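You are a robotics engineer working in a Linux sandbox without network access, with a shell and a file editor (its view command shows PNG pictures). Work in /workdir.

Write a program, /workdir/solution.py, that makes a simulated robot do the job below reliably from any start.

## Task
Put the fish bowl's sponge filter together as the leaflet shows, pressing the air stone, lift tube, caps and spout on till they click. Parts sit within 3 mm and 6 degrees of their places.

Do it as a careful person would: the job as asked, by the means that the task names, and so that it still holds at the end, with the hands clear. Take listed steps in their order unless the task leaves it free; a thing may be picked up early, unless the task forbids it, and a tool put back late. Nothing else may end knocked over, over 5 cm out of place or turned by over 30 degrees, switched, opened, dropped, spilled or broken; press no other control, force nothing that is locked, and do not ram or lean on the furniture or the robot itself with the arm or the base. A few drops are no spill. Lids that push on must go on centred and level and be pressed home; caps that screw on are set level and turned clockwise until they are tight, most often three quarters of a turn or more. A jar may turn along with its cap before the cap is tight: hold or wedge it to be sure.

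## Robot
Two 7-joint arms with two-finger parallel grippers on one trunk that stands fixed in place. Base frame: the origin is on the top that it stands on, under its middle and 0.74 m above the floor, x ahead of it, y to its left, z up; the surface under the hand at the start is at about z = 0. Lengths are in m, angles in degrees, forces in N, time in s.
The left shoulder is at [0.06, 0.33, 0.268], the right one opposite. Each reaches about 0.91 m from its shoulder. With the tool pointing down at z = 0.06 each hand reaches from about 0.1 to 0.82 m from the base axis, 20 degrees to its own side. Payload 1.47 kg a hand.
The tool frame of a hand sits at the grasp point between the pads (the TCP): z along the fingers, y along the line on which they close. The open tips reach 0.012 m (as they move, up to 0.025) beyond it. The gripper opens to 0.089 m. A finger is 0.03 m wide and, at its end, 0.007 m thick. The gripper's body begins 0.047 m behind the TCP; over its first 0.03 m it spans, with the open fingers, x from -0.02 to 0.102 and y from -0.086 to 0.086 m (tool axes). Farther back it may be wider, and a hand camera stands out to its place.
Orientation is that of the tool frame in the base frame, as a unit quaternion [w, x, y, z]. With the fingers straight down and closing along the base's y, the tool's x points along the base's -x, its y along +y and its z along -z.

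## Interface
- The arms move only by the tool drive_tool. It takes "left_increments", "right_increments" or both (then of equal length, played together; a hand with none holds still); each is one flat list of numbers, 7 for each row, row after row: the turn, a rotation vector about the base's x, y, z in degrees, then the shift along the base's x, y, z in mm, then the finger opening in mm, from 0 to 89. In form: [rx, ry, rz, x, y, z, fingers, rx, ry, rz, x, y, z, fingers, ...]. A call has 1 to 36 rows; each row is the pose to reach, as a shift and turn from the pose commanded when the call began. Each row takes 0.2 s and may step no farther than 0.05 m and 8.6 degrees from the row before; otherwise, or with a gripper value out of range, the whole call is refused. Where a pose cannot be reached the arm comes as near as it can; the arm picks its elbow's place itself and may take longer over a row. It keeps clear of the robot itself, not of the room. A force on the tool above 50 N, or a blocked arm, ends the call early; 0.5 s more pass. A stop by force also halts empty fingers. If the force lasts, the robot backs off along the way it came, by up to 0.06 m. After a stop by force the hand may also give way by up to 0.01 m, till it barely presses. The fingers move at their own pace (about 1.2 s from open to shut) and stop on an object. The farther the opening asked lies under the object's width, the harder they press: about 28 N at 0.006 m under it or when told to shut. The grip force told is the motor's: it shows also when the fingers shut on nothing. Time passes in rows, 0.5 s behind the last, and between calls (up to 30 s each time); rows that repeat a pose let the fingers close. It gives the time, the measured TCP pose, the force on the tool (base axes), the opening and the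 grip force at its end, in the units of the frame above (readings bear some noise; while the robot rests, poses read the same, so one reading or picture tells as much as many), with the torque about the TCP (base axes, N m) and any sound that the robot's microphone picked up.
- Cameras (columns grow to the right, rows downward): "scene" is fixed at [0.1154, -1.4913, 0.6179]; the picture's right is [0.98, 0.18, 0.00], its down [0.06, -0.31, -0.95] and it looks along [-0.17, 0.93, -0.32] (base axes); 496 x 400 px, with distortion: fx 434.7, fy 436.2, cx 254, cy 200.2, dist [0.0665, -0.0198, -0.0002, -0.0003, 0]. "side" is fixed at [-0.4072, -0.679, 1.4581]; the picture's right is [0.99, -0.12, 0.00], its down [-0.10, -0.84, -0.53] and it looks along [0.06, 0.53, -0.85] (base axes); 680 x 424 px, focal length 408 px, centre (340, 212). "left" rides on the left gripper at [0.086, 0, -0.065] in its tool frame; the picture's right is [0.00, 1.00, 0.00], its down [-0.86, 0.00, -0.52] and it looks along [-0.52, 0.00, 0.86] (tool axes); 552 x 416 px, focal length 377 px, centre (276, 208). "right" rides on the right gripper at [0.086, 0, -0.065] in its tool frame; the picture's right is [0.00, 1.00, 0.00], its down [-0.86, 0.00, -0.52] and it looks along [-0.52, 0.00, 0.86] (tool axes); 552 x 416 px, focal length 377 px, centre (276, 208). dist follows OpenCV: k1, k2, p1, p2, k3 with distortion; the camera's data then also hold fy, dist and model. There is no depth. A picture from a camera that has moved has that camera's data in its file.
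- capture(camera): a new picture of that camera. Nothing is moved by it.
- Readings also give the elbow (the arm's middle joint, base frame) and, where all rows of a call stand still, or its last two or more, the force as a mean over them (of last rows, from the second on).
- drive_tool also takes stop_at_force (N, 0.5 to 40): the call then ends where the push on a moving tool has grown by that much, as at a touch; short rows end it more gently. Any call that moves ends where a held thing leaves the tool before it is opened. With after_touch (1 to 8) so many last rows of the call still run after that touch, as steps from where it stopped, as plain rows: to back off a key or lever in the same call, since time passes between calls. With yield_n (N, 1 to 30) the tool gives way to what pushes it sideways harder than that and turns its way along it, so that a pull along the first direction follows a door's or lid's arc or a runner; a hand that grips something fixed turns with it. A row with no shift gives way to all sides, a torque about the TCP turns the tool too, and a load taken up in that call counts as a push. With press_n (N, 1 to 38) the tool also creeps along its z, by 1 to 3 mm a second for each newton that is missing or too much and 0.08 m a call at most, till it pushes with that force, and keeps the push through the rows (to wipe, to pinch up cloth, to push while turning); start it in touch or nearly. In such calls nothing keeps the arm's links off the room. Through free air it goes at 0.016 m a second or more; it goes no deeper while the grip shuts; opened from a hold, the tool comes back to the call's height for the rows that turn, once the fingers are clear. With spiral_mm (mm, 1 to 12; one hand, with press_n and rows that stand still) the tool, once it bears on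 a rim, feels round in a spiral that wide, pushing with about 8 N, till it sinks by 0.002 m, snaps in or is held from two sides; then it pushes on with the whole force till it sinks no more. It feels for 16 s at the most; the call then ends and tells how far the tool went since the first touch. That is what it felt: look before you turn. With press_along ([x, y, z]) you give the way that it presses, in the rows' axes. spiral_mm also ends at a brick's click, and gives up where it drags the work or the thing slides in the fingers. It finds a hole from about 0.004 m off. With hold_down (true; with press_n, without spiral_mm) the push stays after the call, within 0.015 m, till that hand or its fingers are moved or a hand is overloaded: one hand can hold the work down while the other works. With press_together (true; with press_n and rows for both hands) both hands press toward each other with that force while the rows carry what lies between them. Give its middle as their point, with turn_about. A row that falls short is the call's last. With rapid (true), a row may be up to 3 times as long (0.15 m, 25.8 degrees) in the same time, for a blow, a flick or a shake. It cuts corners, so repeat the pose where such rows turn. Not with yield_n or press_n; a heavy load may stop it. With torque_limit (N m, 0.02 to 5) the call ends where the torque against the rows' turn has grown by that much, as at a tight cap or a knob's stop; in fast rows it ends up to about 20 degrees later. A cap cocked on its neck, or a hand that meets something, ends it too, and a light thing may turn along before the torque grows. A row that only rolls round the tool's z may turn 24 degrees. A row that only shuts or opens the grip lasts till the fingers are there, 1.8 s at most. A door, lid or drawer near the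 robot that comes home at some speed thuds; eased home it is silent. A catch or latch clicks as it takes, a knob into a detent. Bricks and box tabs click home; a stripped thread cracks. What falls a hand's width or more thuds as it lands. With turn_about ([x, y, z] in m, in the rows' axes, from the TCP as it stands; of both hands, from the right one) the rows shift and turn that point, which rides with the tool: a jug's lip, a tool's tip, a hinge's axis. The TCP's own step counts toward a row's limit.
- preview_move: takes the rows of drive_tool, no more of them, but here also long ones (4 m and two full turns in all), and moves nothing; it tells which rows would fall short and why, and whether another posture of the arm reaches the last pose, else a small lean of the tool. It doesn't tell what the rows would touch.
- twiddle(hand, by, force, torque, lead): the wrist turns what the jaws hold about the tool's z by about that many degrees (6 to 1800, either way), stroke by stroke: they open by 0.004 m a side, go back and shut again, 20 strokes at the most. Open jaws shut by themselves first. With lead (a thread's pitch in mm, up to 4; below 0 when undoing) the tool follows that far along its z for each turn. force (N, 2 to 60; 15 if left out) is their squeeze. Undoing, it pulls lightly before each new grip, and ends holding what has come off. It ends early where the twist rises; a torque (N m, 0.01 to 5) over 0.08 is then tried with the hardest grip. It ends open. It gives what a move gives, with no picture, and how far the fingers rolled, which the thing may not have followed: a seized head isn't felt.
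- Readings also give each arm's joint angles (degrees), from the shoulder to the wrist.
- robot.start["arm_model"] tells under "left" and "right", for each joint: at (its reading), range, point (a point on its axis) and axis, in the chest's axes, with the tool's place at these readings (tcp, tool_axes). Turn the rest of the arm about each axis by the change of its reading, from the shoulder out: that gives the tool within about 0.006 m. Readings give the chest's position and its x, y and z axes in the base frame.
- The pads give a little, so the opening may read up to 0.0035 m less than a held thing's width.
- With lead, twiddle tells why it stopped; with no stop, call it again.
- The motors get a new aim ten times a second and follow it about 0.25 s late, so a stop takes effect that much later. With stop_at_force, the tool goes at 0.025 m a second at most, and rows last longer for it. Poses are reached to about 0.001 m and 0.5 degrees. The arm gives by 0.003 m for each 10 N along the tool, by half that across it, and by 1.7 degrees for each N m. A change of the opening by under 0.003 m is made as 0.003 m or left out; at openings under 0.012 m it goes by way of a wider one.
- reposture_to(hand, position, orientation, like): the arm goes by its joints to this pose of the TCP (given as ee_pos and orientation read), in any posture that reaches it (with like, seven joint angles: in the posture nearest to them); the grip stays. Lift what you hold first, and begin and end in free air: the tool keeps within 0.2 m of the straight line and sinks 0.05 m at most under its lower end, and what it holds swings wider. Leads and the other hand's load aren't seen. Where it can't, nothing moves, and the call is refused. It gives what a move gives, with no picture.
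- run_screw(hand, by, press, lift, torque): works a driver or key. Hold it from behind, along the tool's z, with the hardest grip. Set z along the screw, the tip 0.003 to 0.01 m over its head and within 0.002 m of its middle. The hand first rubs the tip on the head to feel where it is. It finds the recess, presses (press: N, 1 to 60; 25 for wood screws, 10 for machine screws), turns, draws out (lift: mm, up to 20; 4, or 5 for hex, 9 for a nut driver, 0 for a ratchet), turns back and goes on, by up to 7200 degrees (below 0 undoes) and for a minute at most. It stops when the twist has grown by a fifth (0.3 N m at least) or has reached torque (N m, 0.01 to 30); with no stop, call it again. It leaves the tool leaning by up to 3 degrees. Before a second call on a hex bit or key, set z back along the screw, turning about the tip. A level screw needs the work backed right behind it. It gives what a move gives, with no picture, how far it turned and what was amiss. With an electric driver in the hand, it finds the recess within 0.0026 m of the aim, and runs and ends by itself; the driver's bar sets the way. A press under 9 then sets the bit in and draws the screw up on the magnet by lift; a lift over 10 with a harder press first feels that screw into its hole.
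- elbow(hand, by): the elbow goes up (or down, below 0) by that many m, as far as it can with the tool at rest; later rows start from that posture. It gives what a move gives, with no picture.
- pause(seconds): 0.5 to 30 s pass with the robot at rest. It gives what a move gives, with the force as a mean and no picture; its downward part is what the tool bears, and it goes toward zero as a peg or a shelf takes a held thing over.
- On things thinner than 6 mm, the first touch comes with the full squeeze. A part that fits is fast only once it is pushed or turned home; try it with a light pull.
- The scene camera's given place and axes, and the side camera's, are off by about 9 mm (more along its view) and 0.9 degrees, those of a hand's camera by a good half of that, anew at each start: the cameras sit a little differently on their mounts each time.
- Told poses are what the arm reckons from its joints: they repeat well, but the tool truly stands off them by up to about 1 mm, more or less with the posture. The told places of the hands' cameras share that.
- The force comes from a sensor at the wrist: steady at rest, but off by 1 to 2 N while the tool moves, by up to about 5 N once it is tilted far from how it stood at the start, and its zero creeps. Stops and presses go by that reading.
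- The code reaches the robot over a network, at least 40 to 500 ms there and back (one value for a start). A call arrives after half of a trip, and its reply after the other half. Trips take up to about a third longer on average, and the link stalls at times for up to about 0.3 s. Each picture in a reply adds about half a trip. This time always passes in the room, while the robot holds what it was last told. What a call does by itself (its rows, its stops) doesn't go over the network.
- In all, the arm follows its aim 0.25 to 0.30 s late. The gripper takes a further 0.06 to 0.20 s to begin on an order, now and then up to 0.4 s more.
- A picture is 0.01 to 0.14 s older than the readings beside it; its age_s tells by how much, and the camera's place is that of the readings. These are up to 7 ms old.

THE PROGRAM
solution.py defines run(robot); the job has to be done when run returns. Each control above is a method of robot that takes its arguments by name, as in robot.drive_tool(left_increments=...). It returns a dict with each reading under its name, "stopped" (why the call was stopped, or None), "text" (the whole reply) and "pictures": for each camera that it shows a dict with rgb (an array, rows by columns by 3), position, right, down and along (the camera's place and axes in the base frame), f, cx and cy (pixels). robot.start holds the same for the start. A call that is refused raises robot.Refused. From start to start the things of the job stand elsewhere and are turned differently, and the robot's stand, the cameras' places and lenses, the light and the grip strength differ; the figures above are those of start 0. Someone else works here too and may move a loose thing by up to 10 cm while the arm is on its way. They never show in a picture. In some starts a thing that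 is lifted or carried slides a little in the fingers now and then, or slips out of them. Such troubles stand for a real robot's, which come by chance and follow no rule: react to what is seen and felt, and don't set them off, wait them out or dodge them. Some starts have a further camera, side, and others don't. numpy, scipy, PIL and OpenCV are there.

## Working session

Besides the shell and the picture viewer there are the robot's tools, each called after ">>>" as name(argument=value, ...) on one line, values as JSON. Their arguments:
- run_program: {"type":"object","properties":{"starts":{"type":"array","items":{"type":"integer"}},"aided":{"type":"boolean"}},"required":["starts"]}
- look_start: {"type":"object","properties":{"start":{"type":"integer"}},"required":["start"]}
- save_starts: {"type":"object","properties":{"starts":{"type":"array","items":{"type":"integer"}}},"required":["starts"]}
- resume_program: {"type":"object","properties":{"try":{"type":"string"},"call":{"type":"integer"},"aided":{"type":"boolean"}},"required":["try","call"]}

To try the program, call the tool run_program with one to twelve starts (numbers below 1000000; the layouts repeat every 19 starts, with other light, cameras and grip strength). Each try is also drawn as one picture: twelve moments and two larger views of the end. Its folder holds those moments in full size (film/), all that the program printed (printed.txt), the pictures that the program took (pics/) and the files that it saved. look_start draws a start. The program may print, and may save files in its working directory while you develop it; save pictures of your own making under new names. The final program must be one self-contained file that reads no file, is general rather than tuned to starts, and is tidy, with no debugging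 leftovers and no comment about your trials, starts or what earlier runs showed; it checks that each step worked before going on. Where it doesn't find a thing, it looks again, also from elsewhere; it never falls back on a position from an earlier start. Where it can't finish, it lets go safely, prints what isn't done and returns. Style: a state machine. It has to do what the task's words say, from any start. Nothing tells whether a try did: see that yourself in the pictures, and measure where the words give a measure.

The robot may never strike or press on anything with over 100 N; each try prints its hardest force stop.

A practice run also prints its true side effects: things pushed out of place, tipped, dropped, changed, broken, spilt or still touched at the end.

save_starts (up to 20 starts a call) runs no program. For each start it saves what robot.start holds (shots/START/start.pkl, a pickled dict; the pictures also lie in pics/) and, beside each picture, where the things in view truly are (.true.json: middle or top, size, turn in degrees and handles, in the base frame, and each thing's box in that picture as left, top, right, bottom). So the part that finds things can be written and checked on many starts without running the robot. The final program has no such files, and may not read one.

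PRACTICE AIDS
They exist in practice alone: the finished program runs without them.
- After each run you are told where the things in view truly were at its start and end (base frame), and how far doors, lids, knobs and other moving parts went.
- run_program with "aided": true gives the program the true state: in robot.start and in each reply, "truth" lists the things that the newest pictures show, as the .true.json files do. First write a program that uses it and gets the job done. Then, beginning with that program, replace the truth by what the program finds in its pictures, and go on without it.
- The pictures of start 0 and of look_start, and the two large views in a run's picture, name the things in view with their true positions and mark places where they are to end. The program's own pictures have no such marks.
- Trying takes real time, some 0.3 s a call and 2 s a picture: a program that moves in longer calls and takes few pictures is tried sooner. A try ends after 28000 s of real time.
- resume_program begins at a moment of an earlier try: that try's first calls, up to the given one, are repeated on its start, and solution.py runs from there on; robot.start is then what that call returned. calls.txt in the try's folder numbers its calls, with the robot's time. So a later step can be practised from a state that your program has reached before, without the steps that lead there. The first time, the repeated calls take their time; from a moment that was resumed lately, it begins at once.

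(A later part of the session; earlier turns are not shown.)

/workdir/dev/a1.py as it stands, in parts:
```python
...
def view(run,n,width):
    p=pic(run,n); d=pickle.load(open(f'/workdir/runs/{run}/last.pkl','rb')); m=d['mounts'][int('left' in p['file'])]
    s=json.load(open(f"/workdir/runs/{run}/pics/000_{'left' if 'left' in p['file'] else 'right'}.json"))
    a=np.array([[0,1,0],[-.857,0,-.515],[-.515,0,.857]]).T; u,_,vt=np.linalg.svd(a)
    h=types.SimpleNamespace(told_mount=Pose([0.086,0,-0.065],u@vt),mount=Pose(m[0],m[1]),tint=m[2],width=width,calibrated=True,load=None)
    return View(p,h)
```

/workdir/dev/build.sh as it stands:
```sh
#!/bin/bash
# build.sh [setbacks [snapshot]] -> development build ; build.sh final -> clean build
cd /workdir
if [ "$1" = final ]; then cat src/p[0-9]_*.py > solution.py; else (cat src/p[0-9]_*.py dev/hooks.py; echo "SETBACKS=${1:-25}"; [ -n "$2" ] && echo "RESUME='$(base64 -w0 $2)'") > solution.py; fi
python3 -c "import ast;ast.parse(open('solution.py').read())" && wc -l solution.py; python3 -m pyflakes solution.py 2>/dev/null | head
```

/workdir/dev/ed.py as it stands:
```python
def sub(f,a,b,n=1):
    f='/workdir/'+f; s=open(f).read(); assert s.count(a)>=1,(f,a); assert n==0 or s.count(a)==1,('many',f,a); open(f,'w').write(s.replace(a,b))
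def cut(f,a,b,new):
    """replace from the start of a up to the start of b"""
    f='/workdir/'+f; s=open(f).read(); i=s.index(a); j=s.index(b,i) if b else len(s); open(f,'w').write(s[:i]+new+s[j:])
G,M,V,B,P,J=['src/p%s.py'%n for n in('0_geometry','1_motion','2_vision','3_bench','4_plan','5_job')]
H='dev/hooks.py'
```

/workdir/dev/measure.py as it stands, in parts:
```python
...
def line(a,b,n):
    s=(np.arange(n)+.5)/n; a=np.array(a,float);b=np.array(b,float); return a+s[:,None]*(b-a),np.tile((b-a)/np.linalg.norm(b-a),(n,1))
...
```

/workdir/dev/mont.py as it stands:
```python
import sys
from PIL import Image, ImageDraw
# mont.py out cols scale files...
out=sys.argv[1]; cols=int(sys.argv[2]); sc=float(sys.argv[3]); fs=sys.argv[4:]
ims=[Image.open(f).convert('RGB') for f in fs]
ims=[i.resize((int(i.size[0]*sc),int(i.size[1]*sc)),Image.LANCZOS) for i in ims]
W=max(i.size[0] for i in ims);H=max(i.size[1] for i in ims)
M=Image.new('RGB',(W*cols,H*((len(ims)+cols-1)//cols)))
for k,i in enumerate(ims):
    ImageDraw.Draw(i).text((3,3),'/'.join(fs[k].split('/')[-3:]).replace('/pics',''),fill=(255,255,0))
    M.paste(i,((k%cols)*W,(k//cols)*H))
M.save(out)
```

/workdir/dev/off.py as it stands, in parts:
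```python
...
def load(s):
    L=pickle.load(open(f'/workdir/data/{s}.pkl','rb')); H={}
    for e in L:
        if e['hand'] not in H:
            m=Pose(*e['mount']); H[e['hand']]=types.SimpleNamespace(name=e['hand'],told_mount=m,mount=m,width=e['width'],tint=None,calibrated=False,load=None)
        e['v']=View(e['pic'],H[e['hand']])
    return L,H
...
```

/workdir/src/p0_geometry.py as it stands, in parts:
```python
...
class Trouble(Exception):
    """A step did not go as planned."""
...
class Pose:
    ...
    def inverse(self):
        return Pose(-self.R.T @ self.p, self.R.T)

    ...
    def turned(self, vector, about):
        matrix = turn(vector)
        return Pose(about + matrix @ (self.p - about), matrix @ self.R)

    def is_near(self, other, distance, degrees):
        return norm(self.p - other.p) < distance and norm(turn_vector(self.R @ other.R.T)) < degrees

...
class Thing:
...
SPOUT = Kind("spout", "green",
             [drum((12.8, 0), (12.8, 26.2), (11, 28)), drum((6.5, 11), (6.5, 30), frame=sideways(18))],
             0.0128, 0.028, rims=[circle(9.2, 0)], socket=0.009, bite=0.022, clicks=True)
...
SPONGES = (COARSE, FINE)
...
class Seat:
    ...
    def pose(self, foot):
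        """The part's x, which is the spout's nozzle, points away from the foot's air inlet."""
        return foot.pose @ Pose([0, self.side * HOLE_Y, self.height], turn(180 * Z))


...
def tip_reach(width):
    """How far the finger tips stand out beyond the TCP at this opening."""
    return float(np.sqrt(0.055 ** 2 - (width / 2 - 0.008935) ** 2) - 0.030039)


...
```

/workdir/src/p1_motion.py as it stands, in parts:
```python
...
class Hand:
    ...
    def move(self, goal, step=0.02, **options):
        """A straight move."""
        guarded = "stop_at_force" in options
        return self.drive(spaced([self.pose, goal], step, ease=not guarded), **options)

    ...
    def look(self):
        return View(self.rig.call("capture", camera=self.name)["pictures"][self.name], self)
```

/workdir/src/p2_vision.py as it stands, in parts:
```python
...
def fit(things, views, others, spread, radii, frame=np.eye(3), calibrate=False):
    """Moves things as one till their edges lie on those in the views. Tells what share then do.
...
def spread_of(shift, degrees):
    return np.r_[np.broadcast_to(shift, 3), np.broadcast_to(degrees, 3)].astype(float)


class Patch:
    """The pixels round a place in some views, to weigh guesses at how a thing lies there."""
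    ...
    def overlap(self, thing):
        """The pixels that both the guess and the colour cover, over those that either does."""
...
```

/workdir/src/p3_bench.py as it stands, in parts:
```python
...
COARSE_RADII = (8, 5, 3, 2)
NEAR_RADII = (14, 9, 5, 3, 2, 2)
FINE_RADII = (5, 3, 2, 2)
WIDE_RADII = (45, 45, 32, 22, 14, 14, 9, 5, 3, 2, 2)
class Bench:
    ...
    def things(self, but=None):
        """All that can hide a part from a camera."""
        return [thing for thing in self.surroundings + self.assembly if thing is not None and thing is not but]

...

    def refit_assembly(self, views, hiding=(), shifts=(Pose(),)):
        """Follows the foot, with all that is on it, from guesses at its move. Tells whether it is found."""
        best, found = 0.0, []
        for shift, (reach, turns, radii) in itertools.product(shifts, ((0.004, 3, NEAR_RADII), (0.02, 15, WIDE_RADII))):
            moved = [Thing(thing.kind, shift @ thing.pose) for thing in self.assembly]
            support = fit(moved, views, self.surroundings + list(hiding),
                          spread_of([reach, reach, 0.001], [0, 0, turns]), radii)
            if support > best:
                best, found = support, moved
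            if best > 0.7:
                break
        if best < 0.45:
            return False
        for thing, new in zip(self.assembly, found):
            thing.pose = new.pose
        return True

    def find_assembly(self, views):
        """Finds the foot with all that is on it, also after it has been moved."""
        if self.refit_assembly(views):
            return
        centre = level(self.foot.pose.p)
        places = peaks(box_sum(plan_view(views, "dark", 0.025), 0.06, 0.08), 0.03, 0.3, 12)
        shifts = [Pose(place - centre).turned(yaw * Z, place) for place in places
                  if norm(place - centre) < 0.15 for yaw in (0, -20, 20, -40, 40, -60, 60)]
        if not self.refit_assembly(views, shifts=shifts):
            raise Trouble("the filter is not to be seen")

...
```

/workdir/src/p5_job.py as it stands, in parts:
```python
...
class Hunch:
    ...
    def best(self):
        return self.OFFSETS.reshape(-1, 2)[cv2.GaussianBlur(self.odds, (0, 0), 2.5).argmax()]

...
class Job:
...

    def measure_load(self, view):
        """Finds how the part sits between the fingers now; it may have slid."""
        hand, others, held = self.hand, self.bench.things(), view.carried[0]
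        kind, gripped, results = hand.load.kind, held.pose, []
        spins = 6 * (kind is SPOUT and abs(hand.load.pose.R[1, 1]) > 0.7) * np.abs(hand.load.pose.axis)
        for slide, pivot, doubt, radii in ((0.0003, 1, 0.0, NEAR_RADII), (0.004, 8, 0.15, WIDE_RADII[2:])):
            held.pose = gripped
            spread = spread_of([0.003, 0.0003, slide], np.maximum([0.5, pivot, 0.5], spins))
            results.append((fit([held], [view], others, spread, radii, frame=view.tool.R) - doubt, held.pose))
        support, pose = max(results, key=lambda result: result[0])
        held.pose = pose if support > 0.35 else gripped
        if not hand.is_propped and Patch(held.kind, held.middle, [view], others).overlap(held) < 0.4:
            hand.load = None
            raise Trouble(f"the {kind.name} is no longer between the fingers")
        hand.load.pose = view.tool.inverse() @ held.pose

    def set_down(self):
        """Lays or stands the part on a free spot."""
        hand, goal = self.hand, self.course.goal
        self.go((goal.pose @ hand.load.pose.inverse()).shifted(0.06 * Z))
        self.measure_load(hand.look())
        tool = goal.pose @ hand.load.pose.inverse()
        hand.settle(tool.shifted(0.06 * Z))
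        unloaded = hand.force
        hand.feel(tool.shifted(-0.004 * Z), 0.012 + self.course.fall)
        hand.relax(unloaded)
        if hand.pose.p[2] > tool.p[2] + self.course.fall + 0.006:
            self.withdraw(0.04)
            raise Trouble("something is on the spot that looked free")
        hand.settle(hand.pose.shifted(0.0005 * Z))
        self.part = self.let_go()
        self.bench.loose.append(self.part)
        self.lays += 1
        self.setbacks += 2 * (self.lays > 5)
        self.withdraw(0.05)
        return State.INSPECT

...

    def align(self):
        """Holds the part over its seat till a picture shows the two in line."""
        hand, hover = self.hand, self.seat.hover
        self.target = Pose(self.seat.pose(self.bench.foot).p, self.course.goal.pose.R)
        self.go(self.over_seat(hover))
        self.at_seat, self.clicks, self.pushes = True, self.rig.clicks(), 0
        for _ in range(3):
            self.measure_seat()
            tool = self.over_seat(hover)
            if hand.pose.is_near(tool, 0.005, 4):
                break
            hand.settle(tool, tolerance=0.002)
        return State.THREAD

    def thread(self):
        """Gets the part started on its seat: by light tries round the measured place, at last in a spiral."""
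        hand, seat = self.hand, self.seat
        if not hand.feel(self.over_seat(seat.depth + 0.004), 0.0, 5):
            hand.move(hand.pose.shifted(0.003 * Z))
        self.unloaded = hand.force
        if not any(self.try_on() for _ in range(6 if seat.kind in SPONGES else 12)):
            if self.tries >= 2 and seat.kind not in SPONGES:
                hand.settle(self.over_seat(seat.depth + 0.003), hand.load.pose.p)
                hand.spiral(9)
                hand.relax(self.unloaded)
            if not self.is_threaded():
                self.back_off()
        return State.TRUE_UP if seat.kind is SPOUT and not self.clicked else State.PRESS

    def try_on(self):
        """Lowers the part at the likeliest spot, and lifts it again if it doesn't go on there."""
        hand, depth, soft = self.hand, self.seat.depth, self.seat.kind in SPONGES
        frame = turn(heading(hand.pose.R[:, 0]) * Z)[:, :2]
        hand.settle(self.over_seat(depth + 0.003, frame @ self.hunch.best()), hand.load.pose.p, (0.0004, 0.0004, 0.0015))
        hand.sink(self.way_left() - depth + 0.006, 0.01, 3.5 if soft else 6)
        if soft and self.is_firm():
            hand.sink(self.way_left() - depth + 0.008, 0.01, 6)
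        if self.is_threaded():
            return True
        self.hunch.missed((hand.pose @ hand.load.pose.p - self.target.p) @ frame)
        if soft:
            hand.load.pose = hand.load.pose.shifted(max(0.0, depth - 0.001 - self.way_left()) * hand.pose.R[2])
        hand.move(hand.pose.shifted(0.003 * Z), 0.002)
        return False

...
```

View /tmp/m.jpg

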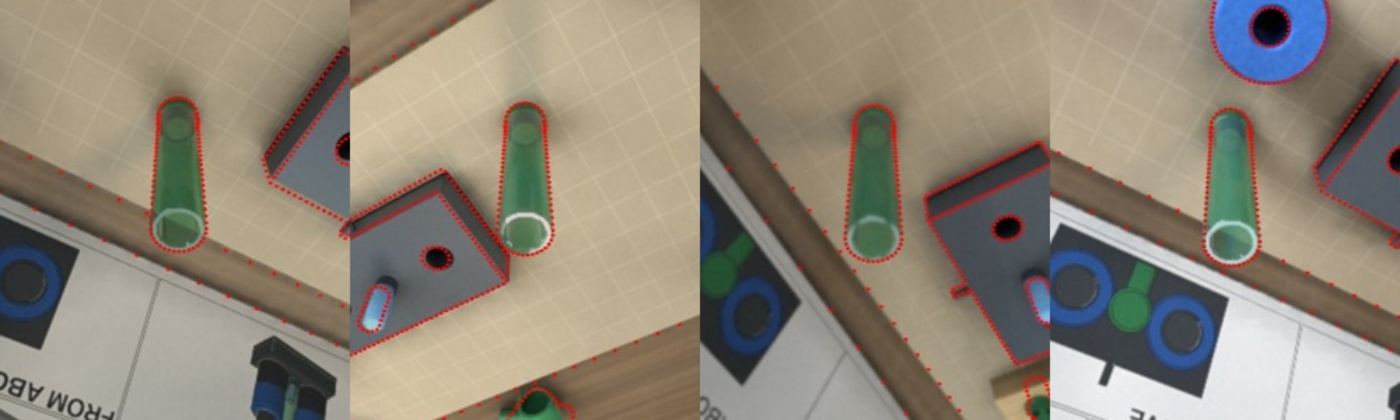

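```bash
cd /workdir && python3 dev/th.py '021_*' sponge all | cut -c1-260 | head -50; grep -n -A28 "^THREAD.*coarse" runs/024_start2/log.txt | sed -n 30,75p | cut -c1-190
```

```text
0 c r20 y-105 err [0. 2. 0.] 2 +0.3-0.6:103R +0.4-0.5:100R | +0.2-0.6:33R CHE
0 c r10 y104 err [ 0. -0.  0.] 2 +0.9+0.0:102 -0.7-0.4:96R | -0.2-0.4:81R +0.0-0.3:81R +0.2-0.1:80R CHE
0 f r10 y-90 err [-1.  1. -0.] 0 -0.6-0.1:104R -0.2+0.4:100R | +0.1+0.8:64R CHE
0 f r10 y90 err [ 0. -1.  0.] 0 +0.7+0.7:105 +0.2-0.1:104 +1.1-0.4:102 +0.9-1.1:98R | +0.6-1.5:61R CHE
10 c r20 y-75 err [-0.  2.  1.] 2 +0.5+0.0:102R +0.4+0.1:99R | +0.4+1.4:90R +0.0+0.4:89R +0.2-0.2:33R CHE
10 c r10 y105 err [ 1. -1.  2.] 1 +0.5-0.3:104 +1.0+0.2:103 +0.7-0.5:103 +0.5-0.7:102 -0.5+0.4:98R -0.1+0.7:99R | -0.9+0.4:31R CHE
10 f l10 y-90 err [-0.  0. -0.] 1 -0.8-0.3:100R -0.8-0.3:100R | +0.0-0.4:64R CHE
10 f l10 y90 err [ 0. -1. -0.] 2 +0.5+0.8:104 +0.8+0.4:104 -0.1-1.1:99R -0.2-1.1:100R | -0.2-1.0:62R CHE
12 c r10 y103 err [ 0. -1.  2.] 0 -0.4+1.0:104 +0.5+1.2:103 -0.2-0.4:102 -0.1-0.5:98R | -0.6-1.2:31R CHE
12 c r10 y-77 err [0. 1. 1.] 1 +0.0-0.3:99R +0.1-0.3:99R | +0.4-0.6:33R CHE
12 f l0 y-106 err [-0.  0.  0.] 0 -0.6-0.5:100R -0.3-0.6:99R | +0.7-1.3:63R CHE
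12 f r0 y-106 err [0. 1. 1.] 0 +0.3-0.2:104R -0.1+0.0:100R | +0.3-0.3:63R CHE
13 c r10 y-103 err [0. 2. 1.] 0 +0.2+1.4:102 +0.5+1.2:99 | -0.1-0.3:92R +0.9+0.8:83R +0.5+1.5:83R CHE
13 c r20 y122 err [ 0. -2.  1.] 1 +0.9+1.0:104 +1.0+1.1:104 +0.8+0.0:103 +0.8-0.1:102 -0.3+1.6:102 -0.5+1.4:100 | -0.8+0.8:89 -0.9+0.4:87 +0.0+0.8:84 CHE
2 c r20 y-75 err [-2.  1.  0.] 3 +0.0+0.5:103R +0.1+0.3:100R | +0.2+0.3:34R CHE
4 c r20 y-75 err [-0.  1. -0.] 0 +0.5+1.0:104 -0.4+0.5:103 -0.6+1.3:101R -0.6+1.5:100R | -0.6+0.9:32R CHE
4 c r10 y-76 err [-0.  1.  1.] 0 -0.3+0.5:100R +0.1+0.6:100R | +0.1+0.1:33R CHE
4 f r10 y-90 err [-0.  2.  0.] 1 +0.0+0.1:102R +0.1+0.5:100R | -0.2+1.2:95R +0.3+1.1:94R +0.3+1.4:94R REC
4 f r10 y-90 err [1. 0. 0.] 4 -0.5+0.2:100R -0.5+0.3:100R | -0.3+0.2:91R +0.1+0.0:65R CHE
4 f l0 y-105 err [1. 1. 2.] 0 +1.1-0.9:102 +0.9-0.9:100 | -0.4+0.1:96R +0.1+0.3:96R -0.6-0.2:68R CHE
5 c l10 y-105 err [ 0.  0. -0.] 0 +1.0-0.8:105 +0.8-0.6:104 +1.1+0.2:103 +1.1+0.3:102 +0.1-0.7:102 +0.1-1.1:102 | +0.5-1.2:97 -0.4-0.9:93 -0.2-0.7:92 REC
5 c l10 y-105 err [ 0.  3. 14.] 1 +0.4+0.6:98 +0.2+0.5:100 | +1.2-0.1:92 +1.1+0.4:91 +0.8+0.1:88 CHE
5 c r30 y-75 err [-1.  4.  1.] 177 -0.1+0.6:105 -0.1+0.3:104R -0.6+1.0:101R -0.3+1.3:100R | -0.8+2.1:90R -0.5+2.6:89R -0.6+1.9:89R CHE
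5 c r10 y-76 err [0. 1. 1.] 1 +0.0+0.8:104 +0.0-0.2:100R | +0.2-0.1:31R CHE
5 f l10 y-90 err [0. 1. 1.] 2 +0.6-0.2:104 +0.5+0.3:104 -0.7+1.4:100R -0.8+1.5:99R | -0.2+0.7:62R CHE
5 f l20 y75 err [-0. -2.  1.] 1 -0.7-0.4:103R -0.7-0.3:99R | -0.6-1.1:86R -0.7-0.5:62R CHE
9 c r10 y-74 err [-1.  2.  1.] 0 -0.1+1.1:104 +0.2+1.2:103 -0.6+0.7:98R -0.4+0.8:99R | -0.8-0.7:31R CHE
9 c r10 y-74 err [-0.  1.  1.] 0 -0.1+1.7:101 +0.1+2.0:99 | +1.0+1.6:95 +1.6+3.1:93 +3.2+4.3:91 REC
9 c r10 y-74 err [ 2. -6. 16.] 1 -0.3+0.0:100 -0.4+0.1:100 | +0.2+0.1:89 -0.2-0.2:86 +0.2+0.5:85 CHE
9 c r45 y122 err [-0.  1. -1.] 0 +0.5-0.2:107 +1.4-0.4:107 +1.4-0.1:106 +1.4-0.6:105 +0.2+1.3:104 +0.1+1.2:104 +0.9+0.5:104 +0.9+0.4:103 -1.4+0.9:102 -2.1+0.3:97R | -2.1+0.5:32R CHE
9 f l0 y-102 err [0. 2. 2.] 3 -0.1+0.0:104 +0.3-0.1:104 +0.6+0.6:104 +0.0+1.5:101R | +0.4+1.7:93R +0.0+0.9:93R +0.1+0.6:93R REC
9 f l0 y-102 err [-0.  0.  0.] 2 +0.4-0.4:98R +0.3-0.2:97R | +0.1-0.8:62R CHE
9 f l0 y-102 err [0. 2. 1.] 0 +0.6+0.3:104 +0.9+0.5:103 +0.6+0.7:102 +0.7+0.8:102 | -0.2+0.6:97R +0.1+0.9:84R +0.3+0.1:83R CHE
--
287:THREAD  [t 527 call 296 pic 55 right] coarse sponge
288-      #297 n12 d[0.2, 0.5, -47.5] {'stop_at_force': 5} p [283.9, 33.5, 155.9] F [0.1, 0.0, 0.2] w34.1 g5.1 tip [280.2, 39.8, 108.8]  
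289-      #298 n2 d[0.4, -0.7, -1.1]  p [284.4, 32.6, 154.6] F [0.1, 0.2, 0.1] w34.1 g5.4 tip [280.7, 38.9, 107.5]  
290-      #299 n9 d[0.0, 0.0, -8.8] {'stop_at_force': 3.5} p [284.8, 33.1, 152.6] F [-0.1, 0.1, 0.7] w34.1 g4.5 tip [281.1, 39.5, 105.5]  stopped in row 6 (right hand): FORCE tool got
291-      #300 n4 d[0.0, 0.0, 3.0]  p [284.7, 33.0, 155.6] F [-0.2, 0.2, 0.0] w34.1 g5.0 tip [281.1, 39.4, 108.5]  
292-      #301 n2 d[-0.9, -0.4, -0.8]  p [283.7, 32.6, 154.7] F [-0.1, 0.2, 0.0] w34.1 g4.1 tip [280.1, 39.0, 107.6]  
293-      #302 n9 d[0.0, 0.0, -8.9] {'stop_at_force': 3.5} p [283.8, 32.6, 152.4] F [-0.3, -0.1, 0.7] w34.1 g4.9 tip [280.1, 39.0, 105.3]  stopped in row 6 (right hand): FORCE tool got
294-      #303 n4 d[0.0, 0.0, 3.0]  p [283.7, 32.5, 156.1] F [0.0, 0.1, -0.2] w34.1 g4.8 tip [280.1, 38.9, 109.0]  
295-      #304 n2 d[1.0, -0.6, -1.3]  p [284.8, 32.1, 154.5] F [0.0, 0.3, 0.0] w34.1 g4.8 tip [281.1, 38.4, 107.4]  
296-      #305 n9 d[0.0, 0.0, -8.7] {'stop_at_force': 3.5} p [284.9, 32.2, 152.3] F [-0.2, 0.2, 0.6] w34.1 g5.2 tip [281.2, 38.6, 105.2]  stopped in row 5 (right hand): FORCE tool got
297-      #306 n4 d[0.0, 0.0, 3.0]  p [285.0, 32.0, 155.5] F [-0.2, 0.3, 0.0] w34.1 g4.9 tip [281.4, 38.4, 108.4]  
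298-      #307 n2 d[-1.3, 1.6, -0.7]  p [283.0, 33.1, 155.4] F [0.0, 0.1, 0.0] w34.1 g4.8 tip [279.3, 39.4, 108.3]  
299-      #308 n2 d[0.8, 0.6, -0.6]  p [284.2, 33.8, 154.4] F [0.1, 0.1, 0.0] w34.1 g4.7 tip [280.6, 40.2, 107.3]  
300-      #309 n2 d[-0.5, -0.2, 0.4]  p [284.2, 33.7, 154.3] F [0.1, 0.1, 0.0] w34.1 g5.2 tip [280.6, 40.1, 107.2]  
301-      #310 n9 d[0.0, 0.0, -8.5] {'stop_at_force': 3.5} p [284.3, 34.0, 151.2] F [0.1, 0.1, 0.3] w34.1 g4.8 tip [280.7, 40.4, 104.1]  stopped in row 7 (right hand): FORCE tool got
302-      #311 n4 d[0.0, 0.0, 3.0]  p [284.1, 33.9, 154.4] F [-0.1, 0.1, -0.2] w34.1 g5.2 tip [280.5, 40.3, 107.3]  
303-      #312 n2 d[-0.8, -0.5, 0.4]  p [283.0, 33.3, 154.8] F [-0.1, -0.2, -0.2] w34.1 g4.8 tip [279.4, 39.7, 107.7]  
304-      #313 n9 d[0.0, 0.0, -9.0] {'stop_at_force': 3.5} p [283.2, 33.7, 152.3] F [0.0, 0.1, 0.3] w34.1 g4.7 tip [279.6, 40.1, 105.2]  stopped in row 6 (right hand): FORCE tool got
305-      #314 n4 d[0.0, 0.0, 3.0]  p [283.2, 33.5, 155.7] F [0.0, 0.0, -0.2] w34.1 g4.2 tip [279.6, 39.9, 108.6]  
306-      #315 n2 d[0.7, -1.8, -0.9]  p [283.8, 31.5, 154.4] F [0.1, 0.2, -0.1] w34.1 g4.3 tip [280.1, 37.8, 107.3]  
307-      #316 n9 d[0.0, 0.0, -8.6] {'stop_at_force': 3.5} p [284.1, 31.8, 152.4] F [-0.1, 0.2, 0.8] w34.1 g4.6 tip [280.4, 38.2, 105.3]  stopped in row 6 (right hand): FORCE tool got
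308-      #317 n4 d[0.0, 0.0, 3.0]  p [283.3, 31.3, 155.5] F [0.1, -0.1, -0.1] w34.1 g5.1 tip [279.7, 37.7, 108.4]  
309-      #318 n4 d[0.0, 0.0, 6.3]  p [283.2, 31.5, 161.8] F [0.0, 0.0, 0.1] w34.1 g4.3 tip [279.6, 37.9, 114.7]  
310-  TROUBLE the coarse sponge does not go on
311-RECOVER  [t 562 call 318 pic 55 right] coarse sponge
312-    fit coarse sponge 1 v [55] sup 0.87 d [-0.3, -0.0, -0.1] r [0.0, -1.0, 0.1]
313-    fit coarse sponge 1 v [55] sup 0.88 d [-0.3, -0.0, -0.0] r [0.0, -1.2, 0.1]
314-    fit foot 6 v [56] sup 0.74 d [0.2, -0.4, 0.9] r [0.0, -0.0, 0.2]
315-ALIGN  [t 562 call 320 pic 57 right] coarse sponge
--
322:THREAD  [t 565 call 323 pic 58 right] coarse sponge
323-      #324 n12 d[-0.7, -0.5, -47.7] {'stop_at_force': 5} p [283.3, 33.1, 155.8] F [0.1, 0.0, 0.0] w34.1 g4.7 tip [279.9, 39.1, 108.7]  
324-      #325 n2 d[-0.6, -0.4, -0.7]  p [283.3, 32.9, 154.8] F [0.0, 0.1, -0.2] w34.1 g4.5 tip [279.9, 38.8, 107.7]  
325-      #326 n2 d[-0.7, -0.2, 0.3]  p [282.3, 32.4, 155.0] F [0.0, 0.1, -0.2] w34.1 g4.6 tip [278.9, 38.3, 107.9]  
326-      #327 n2 d[0.3, 0.3, 0.1]  p [282.5, 32.6, 156.1] F [-0.1, 0.0, -0.3] w34.1 g4.9 tip [279.1, 38.5, 109.0]  
327-      #328 n11 d[0.0, 0.0, -10.0] {'stop_at_force': 3.5} p [282.7, 32.9, 152.8] F [0.0, 0.0, 0.2] w34.1 g4.7 tip [279.3, 38.9, 105.7]  stopped in row 7 (right hand): FORCE tool got
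328-      #329 n4 d[0.0, 0.0, 3.0]  p [282.7, 32.8, 156.1] F [-0.2, 0.0, -0.1] w34.1 g4.7 tip [279.3, 38.7, 109.0]  
329-      #330 n2 d[2.1, -1.1, -1.0]  p [284.6, 31.0, 154.8] F [0.0, 0.0, -0.1] w34.1 g4.7 tip [281.2, 36.9, 107.7]  
330-      #331 n2 d[0.2, 0.7, 0.3]  p [284.7, 32.7, 154.8] F [-0.2, -0.1, 0.1] w34.1 g4.8 tip [281.3, 38.6, 107.7]  
331-      #332 n2 d[0.1, -1.0, 0.3]  p [285.2, 31.5, 154.7] F [-0.2, 0.0, 0.0] w34.1 g4.3 tip [281.8, 37.4, 107.6]  
332-      #333 n9 d[0.0, 0.0, -8.6] {'stop_at_force': 3.5} p [284.9, 32.0, 152.5] F [-0.1, 0.0, 0.6] w34.1 g5.2 tip [281.5, 37.9, 105.4]  stopped in row 6 (right hand): FORCE tool got
333-      #334 n4 d[0.0, 0.0, 3.0]  p [285.2, 31.1, 156.1] F [-0.1, 0.0, -0.1] w34.1 g4.6 tip [281.8, 37.0, 109.0]  
334-      #335 n2 d[0.1, 2.2, -1.0]  p [285.1, 33.3, 154.8] F [0.1, 0.0, -0.2] w34.1 g4.6 tip [281.7, 39.2, 107.7]  
335-      #336 n9 d[0.0, 0.0, -8.7] {'stop_at_force': 3.5} p [285.5, 33.7, 152.9] F [-0.2, 0.0, 0.6] w34.1 g4.6 tip [282.1, 39.7, 105.8]  stopped in row 6 (right hand): FORCE tool got
336-      #337 n4 d[0.0, 0.0, 3.0]  p [285.2, 33.2, 155.9] F [-0.2, -0.1, -0.3] w34.1 g4.8 tip [281.8, 39.1, 108.8]  
```

```bash
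cd /workdir && awk '/^PICK.*fine/{c++} c==1' runs/024_start16/log.txt | grep -v '      #' | head -64 | cut -c1-170; awk '/^PICK.*strainer/{c++} c==1' runs/024_start16/log.txt | grep -v '      #' | head -50 | grep -A3 'ALIGN\|RECOV' | cut -c1-150
```

```text
PICK  [t 1042 call 671 pic 84 left] fine sponge
    fit fine sponge 1 v [84] sup 0.85 d [-1.9, 1.8, -0.0] r [0.0, -0.0, -0.0]
      overlap fine sponge 0.95
ALIGN  [t 1060 call 679 pic 85 left] fine sponge
    fit fine sponge 1 v [85] sup 0.83 d [-1.5, 0.1, 0.6] r [0.2, -1.8, -0.1]
    fit fine sponge 1 v [85] sup 0.88 d [-1.8, 0.1, 1.0] r [0.0, -2.2, 0.0]
    fit foot 7 v [85] sup 0.87 d [1.2, -0.8, 0.8] r [-0.0, -0.0, 0.0]
    fit strainer tube 1 v [85] sup 1.00 d [-0.1, -0.1, -0.1] r [0.3, -0.2, -0.0]
    target [278.9, 107.2, 65.8] held mid [277.9, 109.9, 171.6]
    truth [([336.0, -156.0, 25.0], 0, -147.0), ([278.0, 108.0, 172.0], 1, 174.0)]
THREAD  [t 1064 call 682 pic 86 left] fine sponge
  TROUBLE the fine sponge does not go on
RECOVER  [t 1102 call 710 pic 86 left] fine sponge
    fit fine sponge 1 v [86] sup 0.85 d [-0.6, -0.1, 0.3] r [0.1, -2.5, -0.0]
    fit fine sponge 1 v [86] sup 0.86 d [-0.8, -0.1, 0.5] r [0.2, -2.8, -0.0]
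    fit foot 7 v [87] sup 0.77 d [0.3, -1.0, 0.2] r [0.0, -0.0, -0.3]
ALIGN  [t 1102 call 712 pic 88 left] fine sponge
    fit fine sponge 1 v [88] sup 0.91 d [0.1, 0.0, 0.0] r [0.1, -0.2, -0.0]
    fit fine sponge 1 v [88] sup 0.91 d [0.0, 0.0, 0.1] r [0.2, -0.3, -0.0]
    fit foot 7 v [88] sup 0.80 d [0.2, 0.1, -0.0] r [-0.0, -0.0, 0.2]
    fit strainer tube 1 v [88] sup 1.00 d [-0.1, -0.1, -0.1] r [0.2, -0.2, 0.0]
    target [279.5, 106.4, 66.0] held mid [279.8, 106.1, 173.2]
    truth [([336.0, -156.0, 25.0], 0, -147.0), ([280.0, 104.0, 174.0], 2, 173.0)]
THREAD  [t 1105 call 715 pic 89 left] fine sponge
  TROUBLE the fine sponge does not go on
RECOVER  [t 1149 call 747 pic 89 left] fine sponge
    fit fine sponge 1 v [89] sup 0.29 d [1.1, 0.1, -0.2] r [0.1, -0.4, 0.1]
    fit fine sponge 1 v [89] sup 0.30 d [3.9, 0.1, -4.7] r [0.2, 3.0, -0.0]
    fit foot 7 v [90] sup 0.84 d [-0.5, -0.5, 0.3] r [-0.0, -0.0, -0.2]
ALIGN  [t 1149 call 749 pic 91 left] fine sponge
    fit fine sponge 1 v [91] sup 0.29 d [1.2, -0.1, -0.1] r [-0.1, -0.2, 0.0]
    fit fine sponge 1 v [91] sup 0.29 d [4.3, 0.4, 1.4] r [-0.3, -10.8, 0.0]
    fit foot 7 v [91] sup 0.80 d [0.3, 0.4, -0.3] r [-0.0, -0.0, 0.3]
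    fit strainer tube 1 v [91] sup 1.00 d [-0.1, -0.1, -0.1] r [0.3, -0.2, -0.0]
    target [279.2, 106.2, 66.1] held mid [279.7, 105.9, 172.6]
    truth [([336.0, -156.0, 25.0], 0, -147.0), ([280.0, 106.0, 182.0], 44, 168.0)]
THREAD  [t 1151 call 752 pic 92 left] fine sponge
  TROUBLE the fine sponge does not go on
RECOVER  [t 1185 call 776 pic 92 left] fine sponge
    fit fine sponge 1 v [92] sup 0.31 d [-0.2, -0.1, -0.0] r [-0.0, 0.2, -0.0]
    fit fine sponge 1 v [92] sup 0.24 d [-0.1, -0.2, -1.0] r [0.0, -3.7, -0.0]
    fit foot 7 v [93] sup 0.85 d [-0.2, -0.3, 0.2] r [-0.0, -0.0, -0.2]
ALIGN  [t 1185 call 778 pic 94 left] fine sponge
    fit fine sponge 1 v [94] sup 0.27 d [0.1, -0.2, 0.1] r [0.1, -0.0, -0.0]
    fit fine sponge 1 v [94] sup 0.38 d [4.4, 0.2, 0.5] r [-0.1, -10.5, -0.0]
    fit foot 7 v [94] sup 0.81 d [0.2, -0.2, 0.2] r [-0.0, -0.0, 0.0]
    fit strainer tube 1 v [94] sup 1.00 d [-0.1, -0.1, -0.1] r [0.2, -0.2, -0.0]
    target [279.4, 105.8, 66.5] held mid [278.6, 106.5, 173.1]
    truth [([336.0, -156.0, 25.0], 0, -147.0), ([279.0, 107.0, 183.0], 45, 168.0)]
THREAD  [t 1188 call 781 pic 95 left] fine sponge
  TROUBLE the fine sponge does not go on
RECOVER  [t 1230 call 812 pic 95 left] fine sponge
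    fit fine sponge 1 v [95] sup 0.23 d [0.1, 0.1, 0.1] r [-0.2, 0.0, -0.0]
    fit fine sponge 1 v [95] sup 0.25 d [2.5, 0.0, -4.1] r [0.1, -4.4, 0.0]
SET_DOWN  [t 1230 call 813 pic 96 left] fine sponge
    fit fine sponge 1 v [96] sup 0.32 d [0.8, 0.4, -0.0] r [0.0, -0.4, 0.0]
    fit fine sponge 1 v [96] sup 0.38 d [-0.5, 0.3, 0.8] r [-0.0, -9.4, 0.1]
    truth [([336.0, -156.0, 25.0], 0, -147.0), ([192.0, -144.0, 94.0], 46, -176.0)]
INSPECT  [t 1244 call 819 pic 97 left] fine sponge
    locate fine sponge [190.9, -148.7, 24.6] tilt 7 worth 0.39
  TROUBLE the fine sponge is not where it was seen
    truth [([336.0, -156.0, 25.0], 0, -147.0), ([197.0, -161.0, 25.0], 0, -180.0)]
RECOVER  [t 1251 call 825 pic 99 left] fine sponge
SURVEY  [t 1251 call 825 pic 99 left] fine sponge
ALIGN  [t 450 call 259 pic 43 right] strainer tube
    fit strainer tube 1 v [43] sup 0.90 d [-0.6, 0.1, -0.0] r [-0.2, -0.0, -0.0]
    fit strainer tube 1 v [43] sup 0.86 d [-0.9, 0.0, 0.2] r [-0.2, 0.2, -0.0]
    fit foot 3 v [43] sup 0.95 d [0.3, -0.7, 0.2] r [-0.0, -0.0, -0.1]
--
RECOVER  [t 525 call 313 pic 44 right] strainer tube
    fit strainer tube 1 v [44] sup 0.84 d [-0.8, -0.2, 0.0] r [0.3, -1.4, 0.0]
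    fit strainer tube 1 v [44] sup 0.86 d [-0.1, -0.1, -0.6] r [0.4, -2.0, 0.0]
    fit foot 3 v [45] sup 0.90 d [0.2, 0.1, 0.1] r [-0.0, -0.0, -0.1]
ALIGN  [t 525 call 315 pic 46 right] strainer tube
    fit strainer tube 1 v [46] sup 0.86 d [-0.1, -0.0, 0.0] r [0.0, -0.1, 0.0]
    fit strainer tube 1 v [46] sup 0.84 d [-0.4, -0.0, 0.3] r [-0.0, 0.1, 0.0]
    fit foot 3 v [46] sup 0.65 d [-0.1, -7.3, -0.1] r [-0.0, 0.0, 0.2]
--
RECOVER  [t 596 call 370 pic 49 right] strainer tube
    fit strainer tube 1 v [49] sup 0.70 d [-1.1, -0.1, -0.1] r [0.1, -0.3, -0.0]
    fit strainer tube 1 v [49] sup 0.80 d [2.3, -0.1, 0.6] r [0.1, -5.7, 0.0]
    fit foot 3 v [50] sup 0.57 d [-0.2, -0.3, -0.3] r [0.0, 0.0, -0.1]
--
ALIGN  [t 596 call 372 pic 51 right] strainer tube
    fit strainer tube 1 v [51] sup 0.63 d [0.3, 0.3, -0.1] r [0.1, -0.4, -0.0]
    fit strainer tube 1 v [51] sup 0.71 d [3.7, 0.2, -1.8] r [0.1, -4.0, -0.0]
    fit foot 3 v [51] sup 0.58 d [0.1, 0.6, 0.1] r [0.0, -0.0, -0.2]
--
RECOVER  [t 691 call 431 pic 52 right] strainer tube
    fit strainer tube 1 v [52] sup 0.54 d [-2.9, 0.1, -0.0] r [-0.0, -0.1, -0.0]
    fit strainer tube 1 v [52] sup 0.74 d [-0.4, -0.0, 0.2] r [0.1, -11.4, 0.0]
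    fit foot 3 v [53] sup 0.53 d [-0.3, -0.7, -0.3] r [-0.0, -0.0, 0.0]
```

```bash
cd /workdir && awk '/^PICK.*strainer/{c++} c==1' runs/024_start16/log.txt | grep -v '      #' | sed -n 14,26p | cut -c1-150;  python3 dev/mont.py /tmp/m.jpg 2 1.0 runs/024_start16/ov/043.jpg runs/024_start16/ov/046.jpg runs/024_start16/ov/047.jpg runs/024_start16/ov/051.jpg
```

```text
    fit strainer tube 1 v [44] sup 0.86 d [-0.1, -0.1, -0.6] r [0.4, -2.0, 0.0]
    fit foot 3 v [45] sup 0.90 d [0.2, 0.1, 0.1] r [-0.0, -0.0, -0.1]
ALIGN  [t 525 call 315 pic 46 right] strainer tube
    fit strainer tube 1 v [46] sup 0.86 d [-0.1, -0.0, 0.0] r [0.0, -0.1, 0.0]
    fit strainer tube 1 v [46] sup 0.84 d [-0.4, -0.0, 0.3] r [-0.0, 0.1, 0.0]
    fit foot 3 v [46] sup 0.65 d [-0.1, -7.3, -0.1] r [-0.0, 0.0, 0.2]
    fit foot 3 v [46] sup 0.64 d [-0.1, -7.3, -0.2] r [-0.0, 0.0, 0.2]
    fit strainer tube 1 v [47] sup 0.79 d [-2.8, -0.0, -0.5] r [0.0, 4.1, 0.0]
    fit strainer tube 1 v [47] sup 0.82 d [-0.6, 0.0, -2.3] r [0.1, 2.7, -0.0]
    fit foot 3 v [47] sup 0.61 d [-0.1, 0.8, -0.0] r [-0.0, -0.0, -0.0]
    fit foot 3 v [47] sup 0.61 d [-0.1, 0.8, 0.0] r [-0.0, -0.0, -0.0]
    fit strainer tube 1 v [48] sup 0.70 d [-0.1, -0.0, -0.1] r [-0.1, 0.5, 0.0]
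    fit strainer tube 1 v [48] sup 0.73 d [1.5, -0.1, -1.8] r [-0.3, -0.8, -0.0]
```

View /tmp/m.jpg

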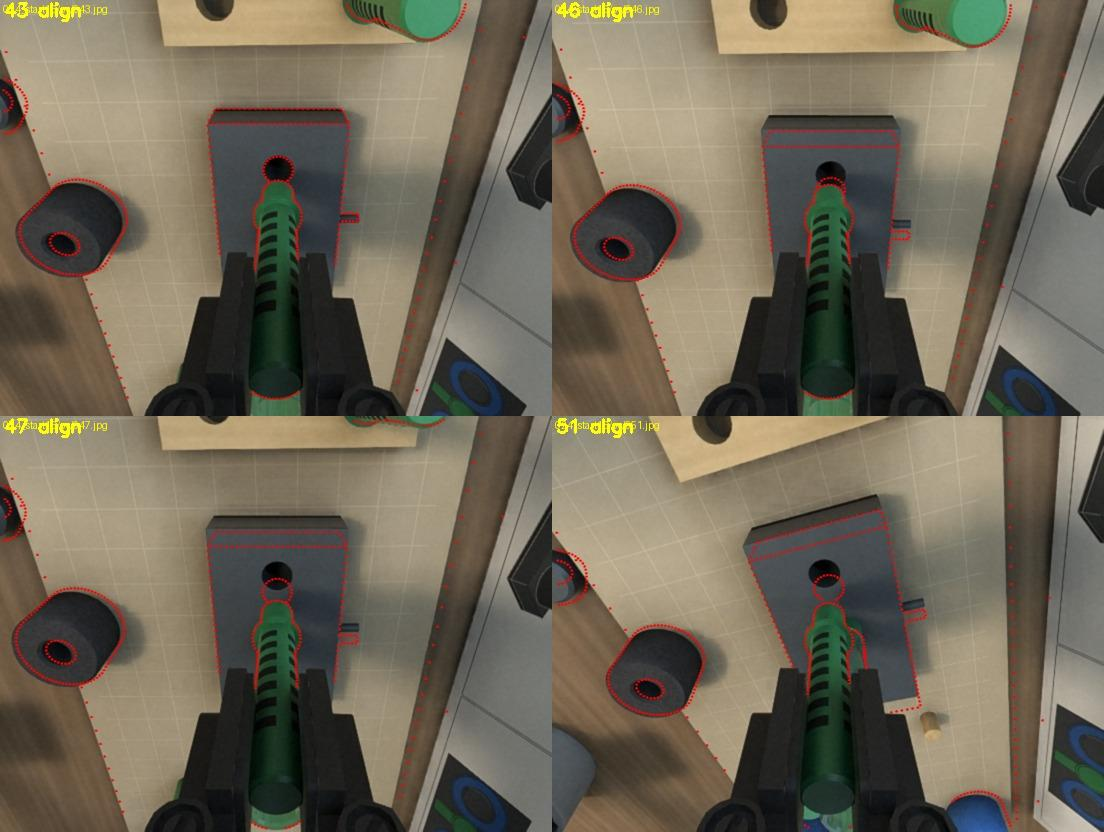

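```bash
cd /workdir && cat > dev/sup.py <<'E'
import re,glob,sys,collections,numpy as np
D=collections.defaultdict(list)
for f in sorted(glob.glob(f'/workdir/runs/{sys.argv[1]}/log.txt')):
    st=None; best={}
    for l in open(f):
        if re.match('[A-Z_]+  \[',l): st=l.split()[0]
        m=re.match(r'    fit (.*?) (\d+) v (\[.*?\]) sup ([\d.]+)',l)
        if m and st in('ALIGN','SET_DOWN','CHECK','PICK'):
            k=(st,m[1],m[3]); best[k]=max(best.get(k,0),float(m[4]))
    for (st,kind,v),s in best.items(): D[st,kind].append(s)
for k in sorted(D): a=np.sort(D[k]); print(k,len(a),'low',a[:6].tolist(),'med',np.median(a))
E
python3 dev/sup.py '024_*'
```

```text
('ALIGN', 'air stone') 9 low [0.71, 0.88, 0.89, 1.0, 1.0, 1.0] med 1.0
('ALIGN', 'cap') 18 low [0.49, 0.72, 0.83, 0.83, 0.86, 0.87] med 0.915
('ALIGN', 'coarse sponge') 29 low [0.54, 0.54, 0.57, 0.59, 0.59, 0.6] med 0.84
('ALIGN', 'fine sponge') 19 low [0.29, 0.38, 0.68, 0.7, 0.73, 0.83] med 0.88
('ALIGN', 'foot') 120 low [0.57, 0.58, 0.59, 0.61, 0.64, 0.65] med 0.81
('ALIGN', 'lift tube') 19 low [0.7, 0.81, 0.81, 0.82, 0.83, 0.85] med 0.91
('ALIGN', 'spout') 10 low [0.81, 0.83, 0.91, 0.93, 0.94, 0.94] med 0.94
('ALIGN', 'strainer tube') 92 low [0.0, 0.0, 0.0, 0.0, 0.0, 0.68] med 0.9
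('CHECK', 'air stone') 9 low [0.76, 0.78, 0.82, 0.87, 0.92, 0.92] med 0.92
('CHECK', 'cap') 20 low [0.75, 0.89, 0.91, 0.93, 0.94, 0.94] med 0.965
('CHECK', 'coarse sponge') 22 low [0.7, 0.74, 0.79, 0.81, 0.81, 0.81] med 0.855
('CHECK', 'fine sponge') 15 low [0.93, 0.93, 0.93, 0.94, 0.94, 0.95] med 0.95
('CHECK', 'foot') 109 low [0.5, 0.61, 0.63, 0.63, 0.63, 0.63] med 0.8
('CHECK', 'lift tube') 14 low [0.75, 0.77, 0.77, 0.8, 0.82, 0.84] med 0.9
('CHECK', 'spout') 11 low [0.76, 0.78, 0.82, 0.83, 0.89, 0.89] med 0.89
('CHECK', 'strainer tube') 18 low [0.79, 0.81, 0.81, 0.82, 0.83, 0.84] med 0.855
('PICK', 'air stone') 26 low [0.82, 0.86, 0.86, 0.87, 0.89, 0.89] med 0.94
('PICK', 'cap') 14 low [0.4, 0.43, 0.5, 0.56, 0.84, 0.85] med 0.88
('PICK', 'coarse sponge') 20 low [0.76, 0.77, 0.79, 0.79, 0.79, 0.82] med 0.83
('PICK', 'fine sponge') 29 low [0.79, 0.79, 0.79, 0.8, 0.8, 0.8] med 0.83
('PICK', 'lift tube') 9 low [0.53, 0.67, 0.74, 0.75, 0.79, 0.81] med 0.79
('PICK', 'spout') 9 low [0.73, 0.8, 0.85, 0.86, 0.92, 0.93] med 0.92
('PICK', 'strainer tube') 18 low [0.81, 0.83, 0.83, 0.86, 0.88, 0.89] med 0.925
('SET_DOWN', 'air stone') 10 low [0.76, 0.89, 0.93, 0.96, 0.96, 0.97] med 0.965
('SET_DOWN', 'fine sponge') 12 low [0.38, 0.61, 0.63, 0.65, 0.65, 0.68] med 0.68
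('SET_DOWN', 'spout') 2 low [0.8, 0.98] med 0.89/workdir/dev/sup.py:6: SyntaxWarning: invalid escape sequence '\['
  if re.match('[A-Z_]+  \[',l): st=l.split()[0]
```

```bash
cd /workdir && cat > /tmp/e2.py <<'E'
exec(open('/workdir/dev/ed.py').read())
cut(B,"    def refit_assembly(self","    def find_assembly(self",'''    def refit_assembly(self, views, hiding=(), shifts=(Pose(),)):
        """Follows the foot, with all that is on it, from guesses at its move. Tells whether it is found."""
        best, found = 0.0, self.assembly

        def attempt(things, shift, reach, turns, radii):
            moved = [Thing(thing.kind, shift @ thing.pose) for thing in things]
            spread = spread_of([reach, reach, 0.001], [0, 0, turns])
            support = fit(moved, views, self.surroundings + list(hiding), spread, radii)
            return (support, moved) if support > best + 0.02 else (best, found)

        for shift, search in itertools.product(shifts, ((0.002, 2, FINE_RADII), (0.004, 3, NEAR_RADII),
                                                        (0.02, 15, WIDE_RADII))):
            if best < 0.75:
                best, found = attempt(self.assembly, shift, *search)
        for way in (X, -X, Y, -Y):
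            if 0.3 < best < 0.7:
                best, found = attempt(found, Pose(0.007 * found[0].pose.R @ way), 0.004, 3, COARSE_RADII)
        if best < 0.45:
            return False
        for thing, new in zip(self.assembly, found):
            thing.pose = new.pose
        return True

''')
cut(J,"    def measure_load(self, view):","    def set_down(self):",'''    def measure_load(self, view):
        """Finds how the part sits between the fingers now; it may have slid or tipped. Tells how surely."""
        hand, others, held = self.hand, self.bench.things(), view.carried[0]
        kind, gripped, best, found = hand.load.kind, held.pose, 0.35, held.pose
        spins = 6 * (kind is SPOUT and abs(hand.load.pose.R[1, 1]) > 0.7) * np.abs(hand.load.pose.axis)
        pads = view.tool @ ((tip_reach(hand.width) - kind.bite / 2) * Z)
        guesses = [(0, 0.0003, 1, 0.0, FINE_RADII), (0, 0.0003, 1, 0.02, NEAR_RADII), (0, 0.004, 8, 0.15, WIDE_RADII[2:])]
        guesses += [(tipped, 0.004, 8, 0.2, NEAR_RADII) for tipped in (-20, 20, -45, 45)]
        for tipped, slide, pivot, doubt, radii in guesses:
            if best < (0.5 if tipped else 0.85):
                held.pose = gripped.turned(tipped * view.tool.R[:, 1], pads)
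                spread = spread_of([0.003, 0.0003, slide], np.maximum([0.5, pivot, 0.5], spins))
                worth = fit([held], [view], others, spread, radii, frame=view.tool.R) - doubt
                if worth > best:
                    best, found = worth, held.pose
        held.pose = found
        if not hand.is_propped and Patch(held.kind, held.middle, [view], others).overlap(held) < 0.4:
            hand.load = None
            raise Trouble(f"the {kind.name} is no longer between the fingers")
        hand.load.pose = view.tool.inverse() @ held.pose
        return best

''')
sub(J,'''            if hand.pose.is_near(tool, 0.005, 4):
                break
''','''            if hand.pose.is_near(tool, 0.005, 4):
                break
            if not hand.pose.is_near(tool, 0.04, 12):
                raise Trouble(f"the {self.seat.kind.name} is far out of line with its seat")
''')
sub(J,'''        self.measure_load(hand.look())
        self.tries += 1
''','''        self.tries += 1 if self.measure_load(hand.look()) > 0.4 else 2
''')
sub(J,"range(6 if seat.kind in SPONGES else 12)","range(8 if seat.kind in SPONGES else 12)")
sub(J,"0.01, 3.5 if soft else 6)","0.01, 4.5 if soft else 6)")
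sub(J,'''    def align(self):
        """Holds the part over its seat till a picture shows the two in line."""
''','''    def align(self):
        """Holds the part over its seat till a picture shows the two in line."""
''')
E
python3 /tmp/e2.py && dev/build.sh 30 && OMP_NUM_THREADS=1 timeout 560 python3 dev/mock.py 0 2>&1 | tail -15 | cut -c1-200
```

```text
2419 solution.py
pick: 'Mock' object has no attribute 'pause'
pick: 'Mock' object has no attribute 'pause'
pick: 'Mock' object has no attribute 'pause'
pick: 'Mock' object has no attribute 'pause'
pick: 'Mock' object has no attribute 'pause'
pick: 'Mock' object has no attribute 'pause'
pick: 'Mock' object has no attribute 'pause'
pick: 'Mock' object has no attribute 'pause'
pick: 'Mock' object has no attribute 'pause'
not done: air stone, lift tube, strainer tube, strainer tube, coarse sponge, coarse sponge, fine sponge, fine sponge, cap, cap, spout
seated 0 snapped 0
```

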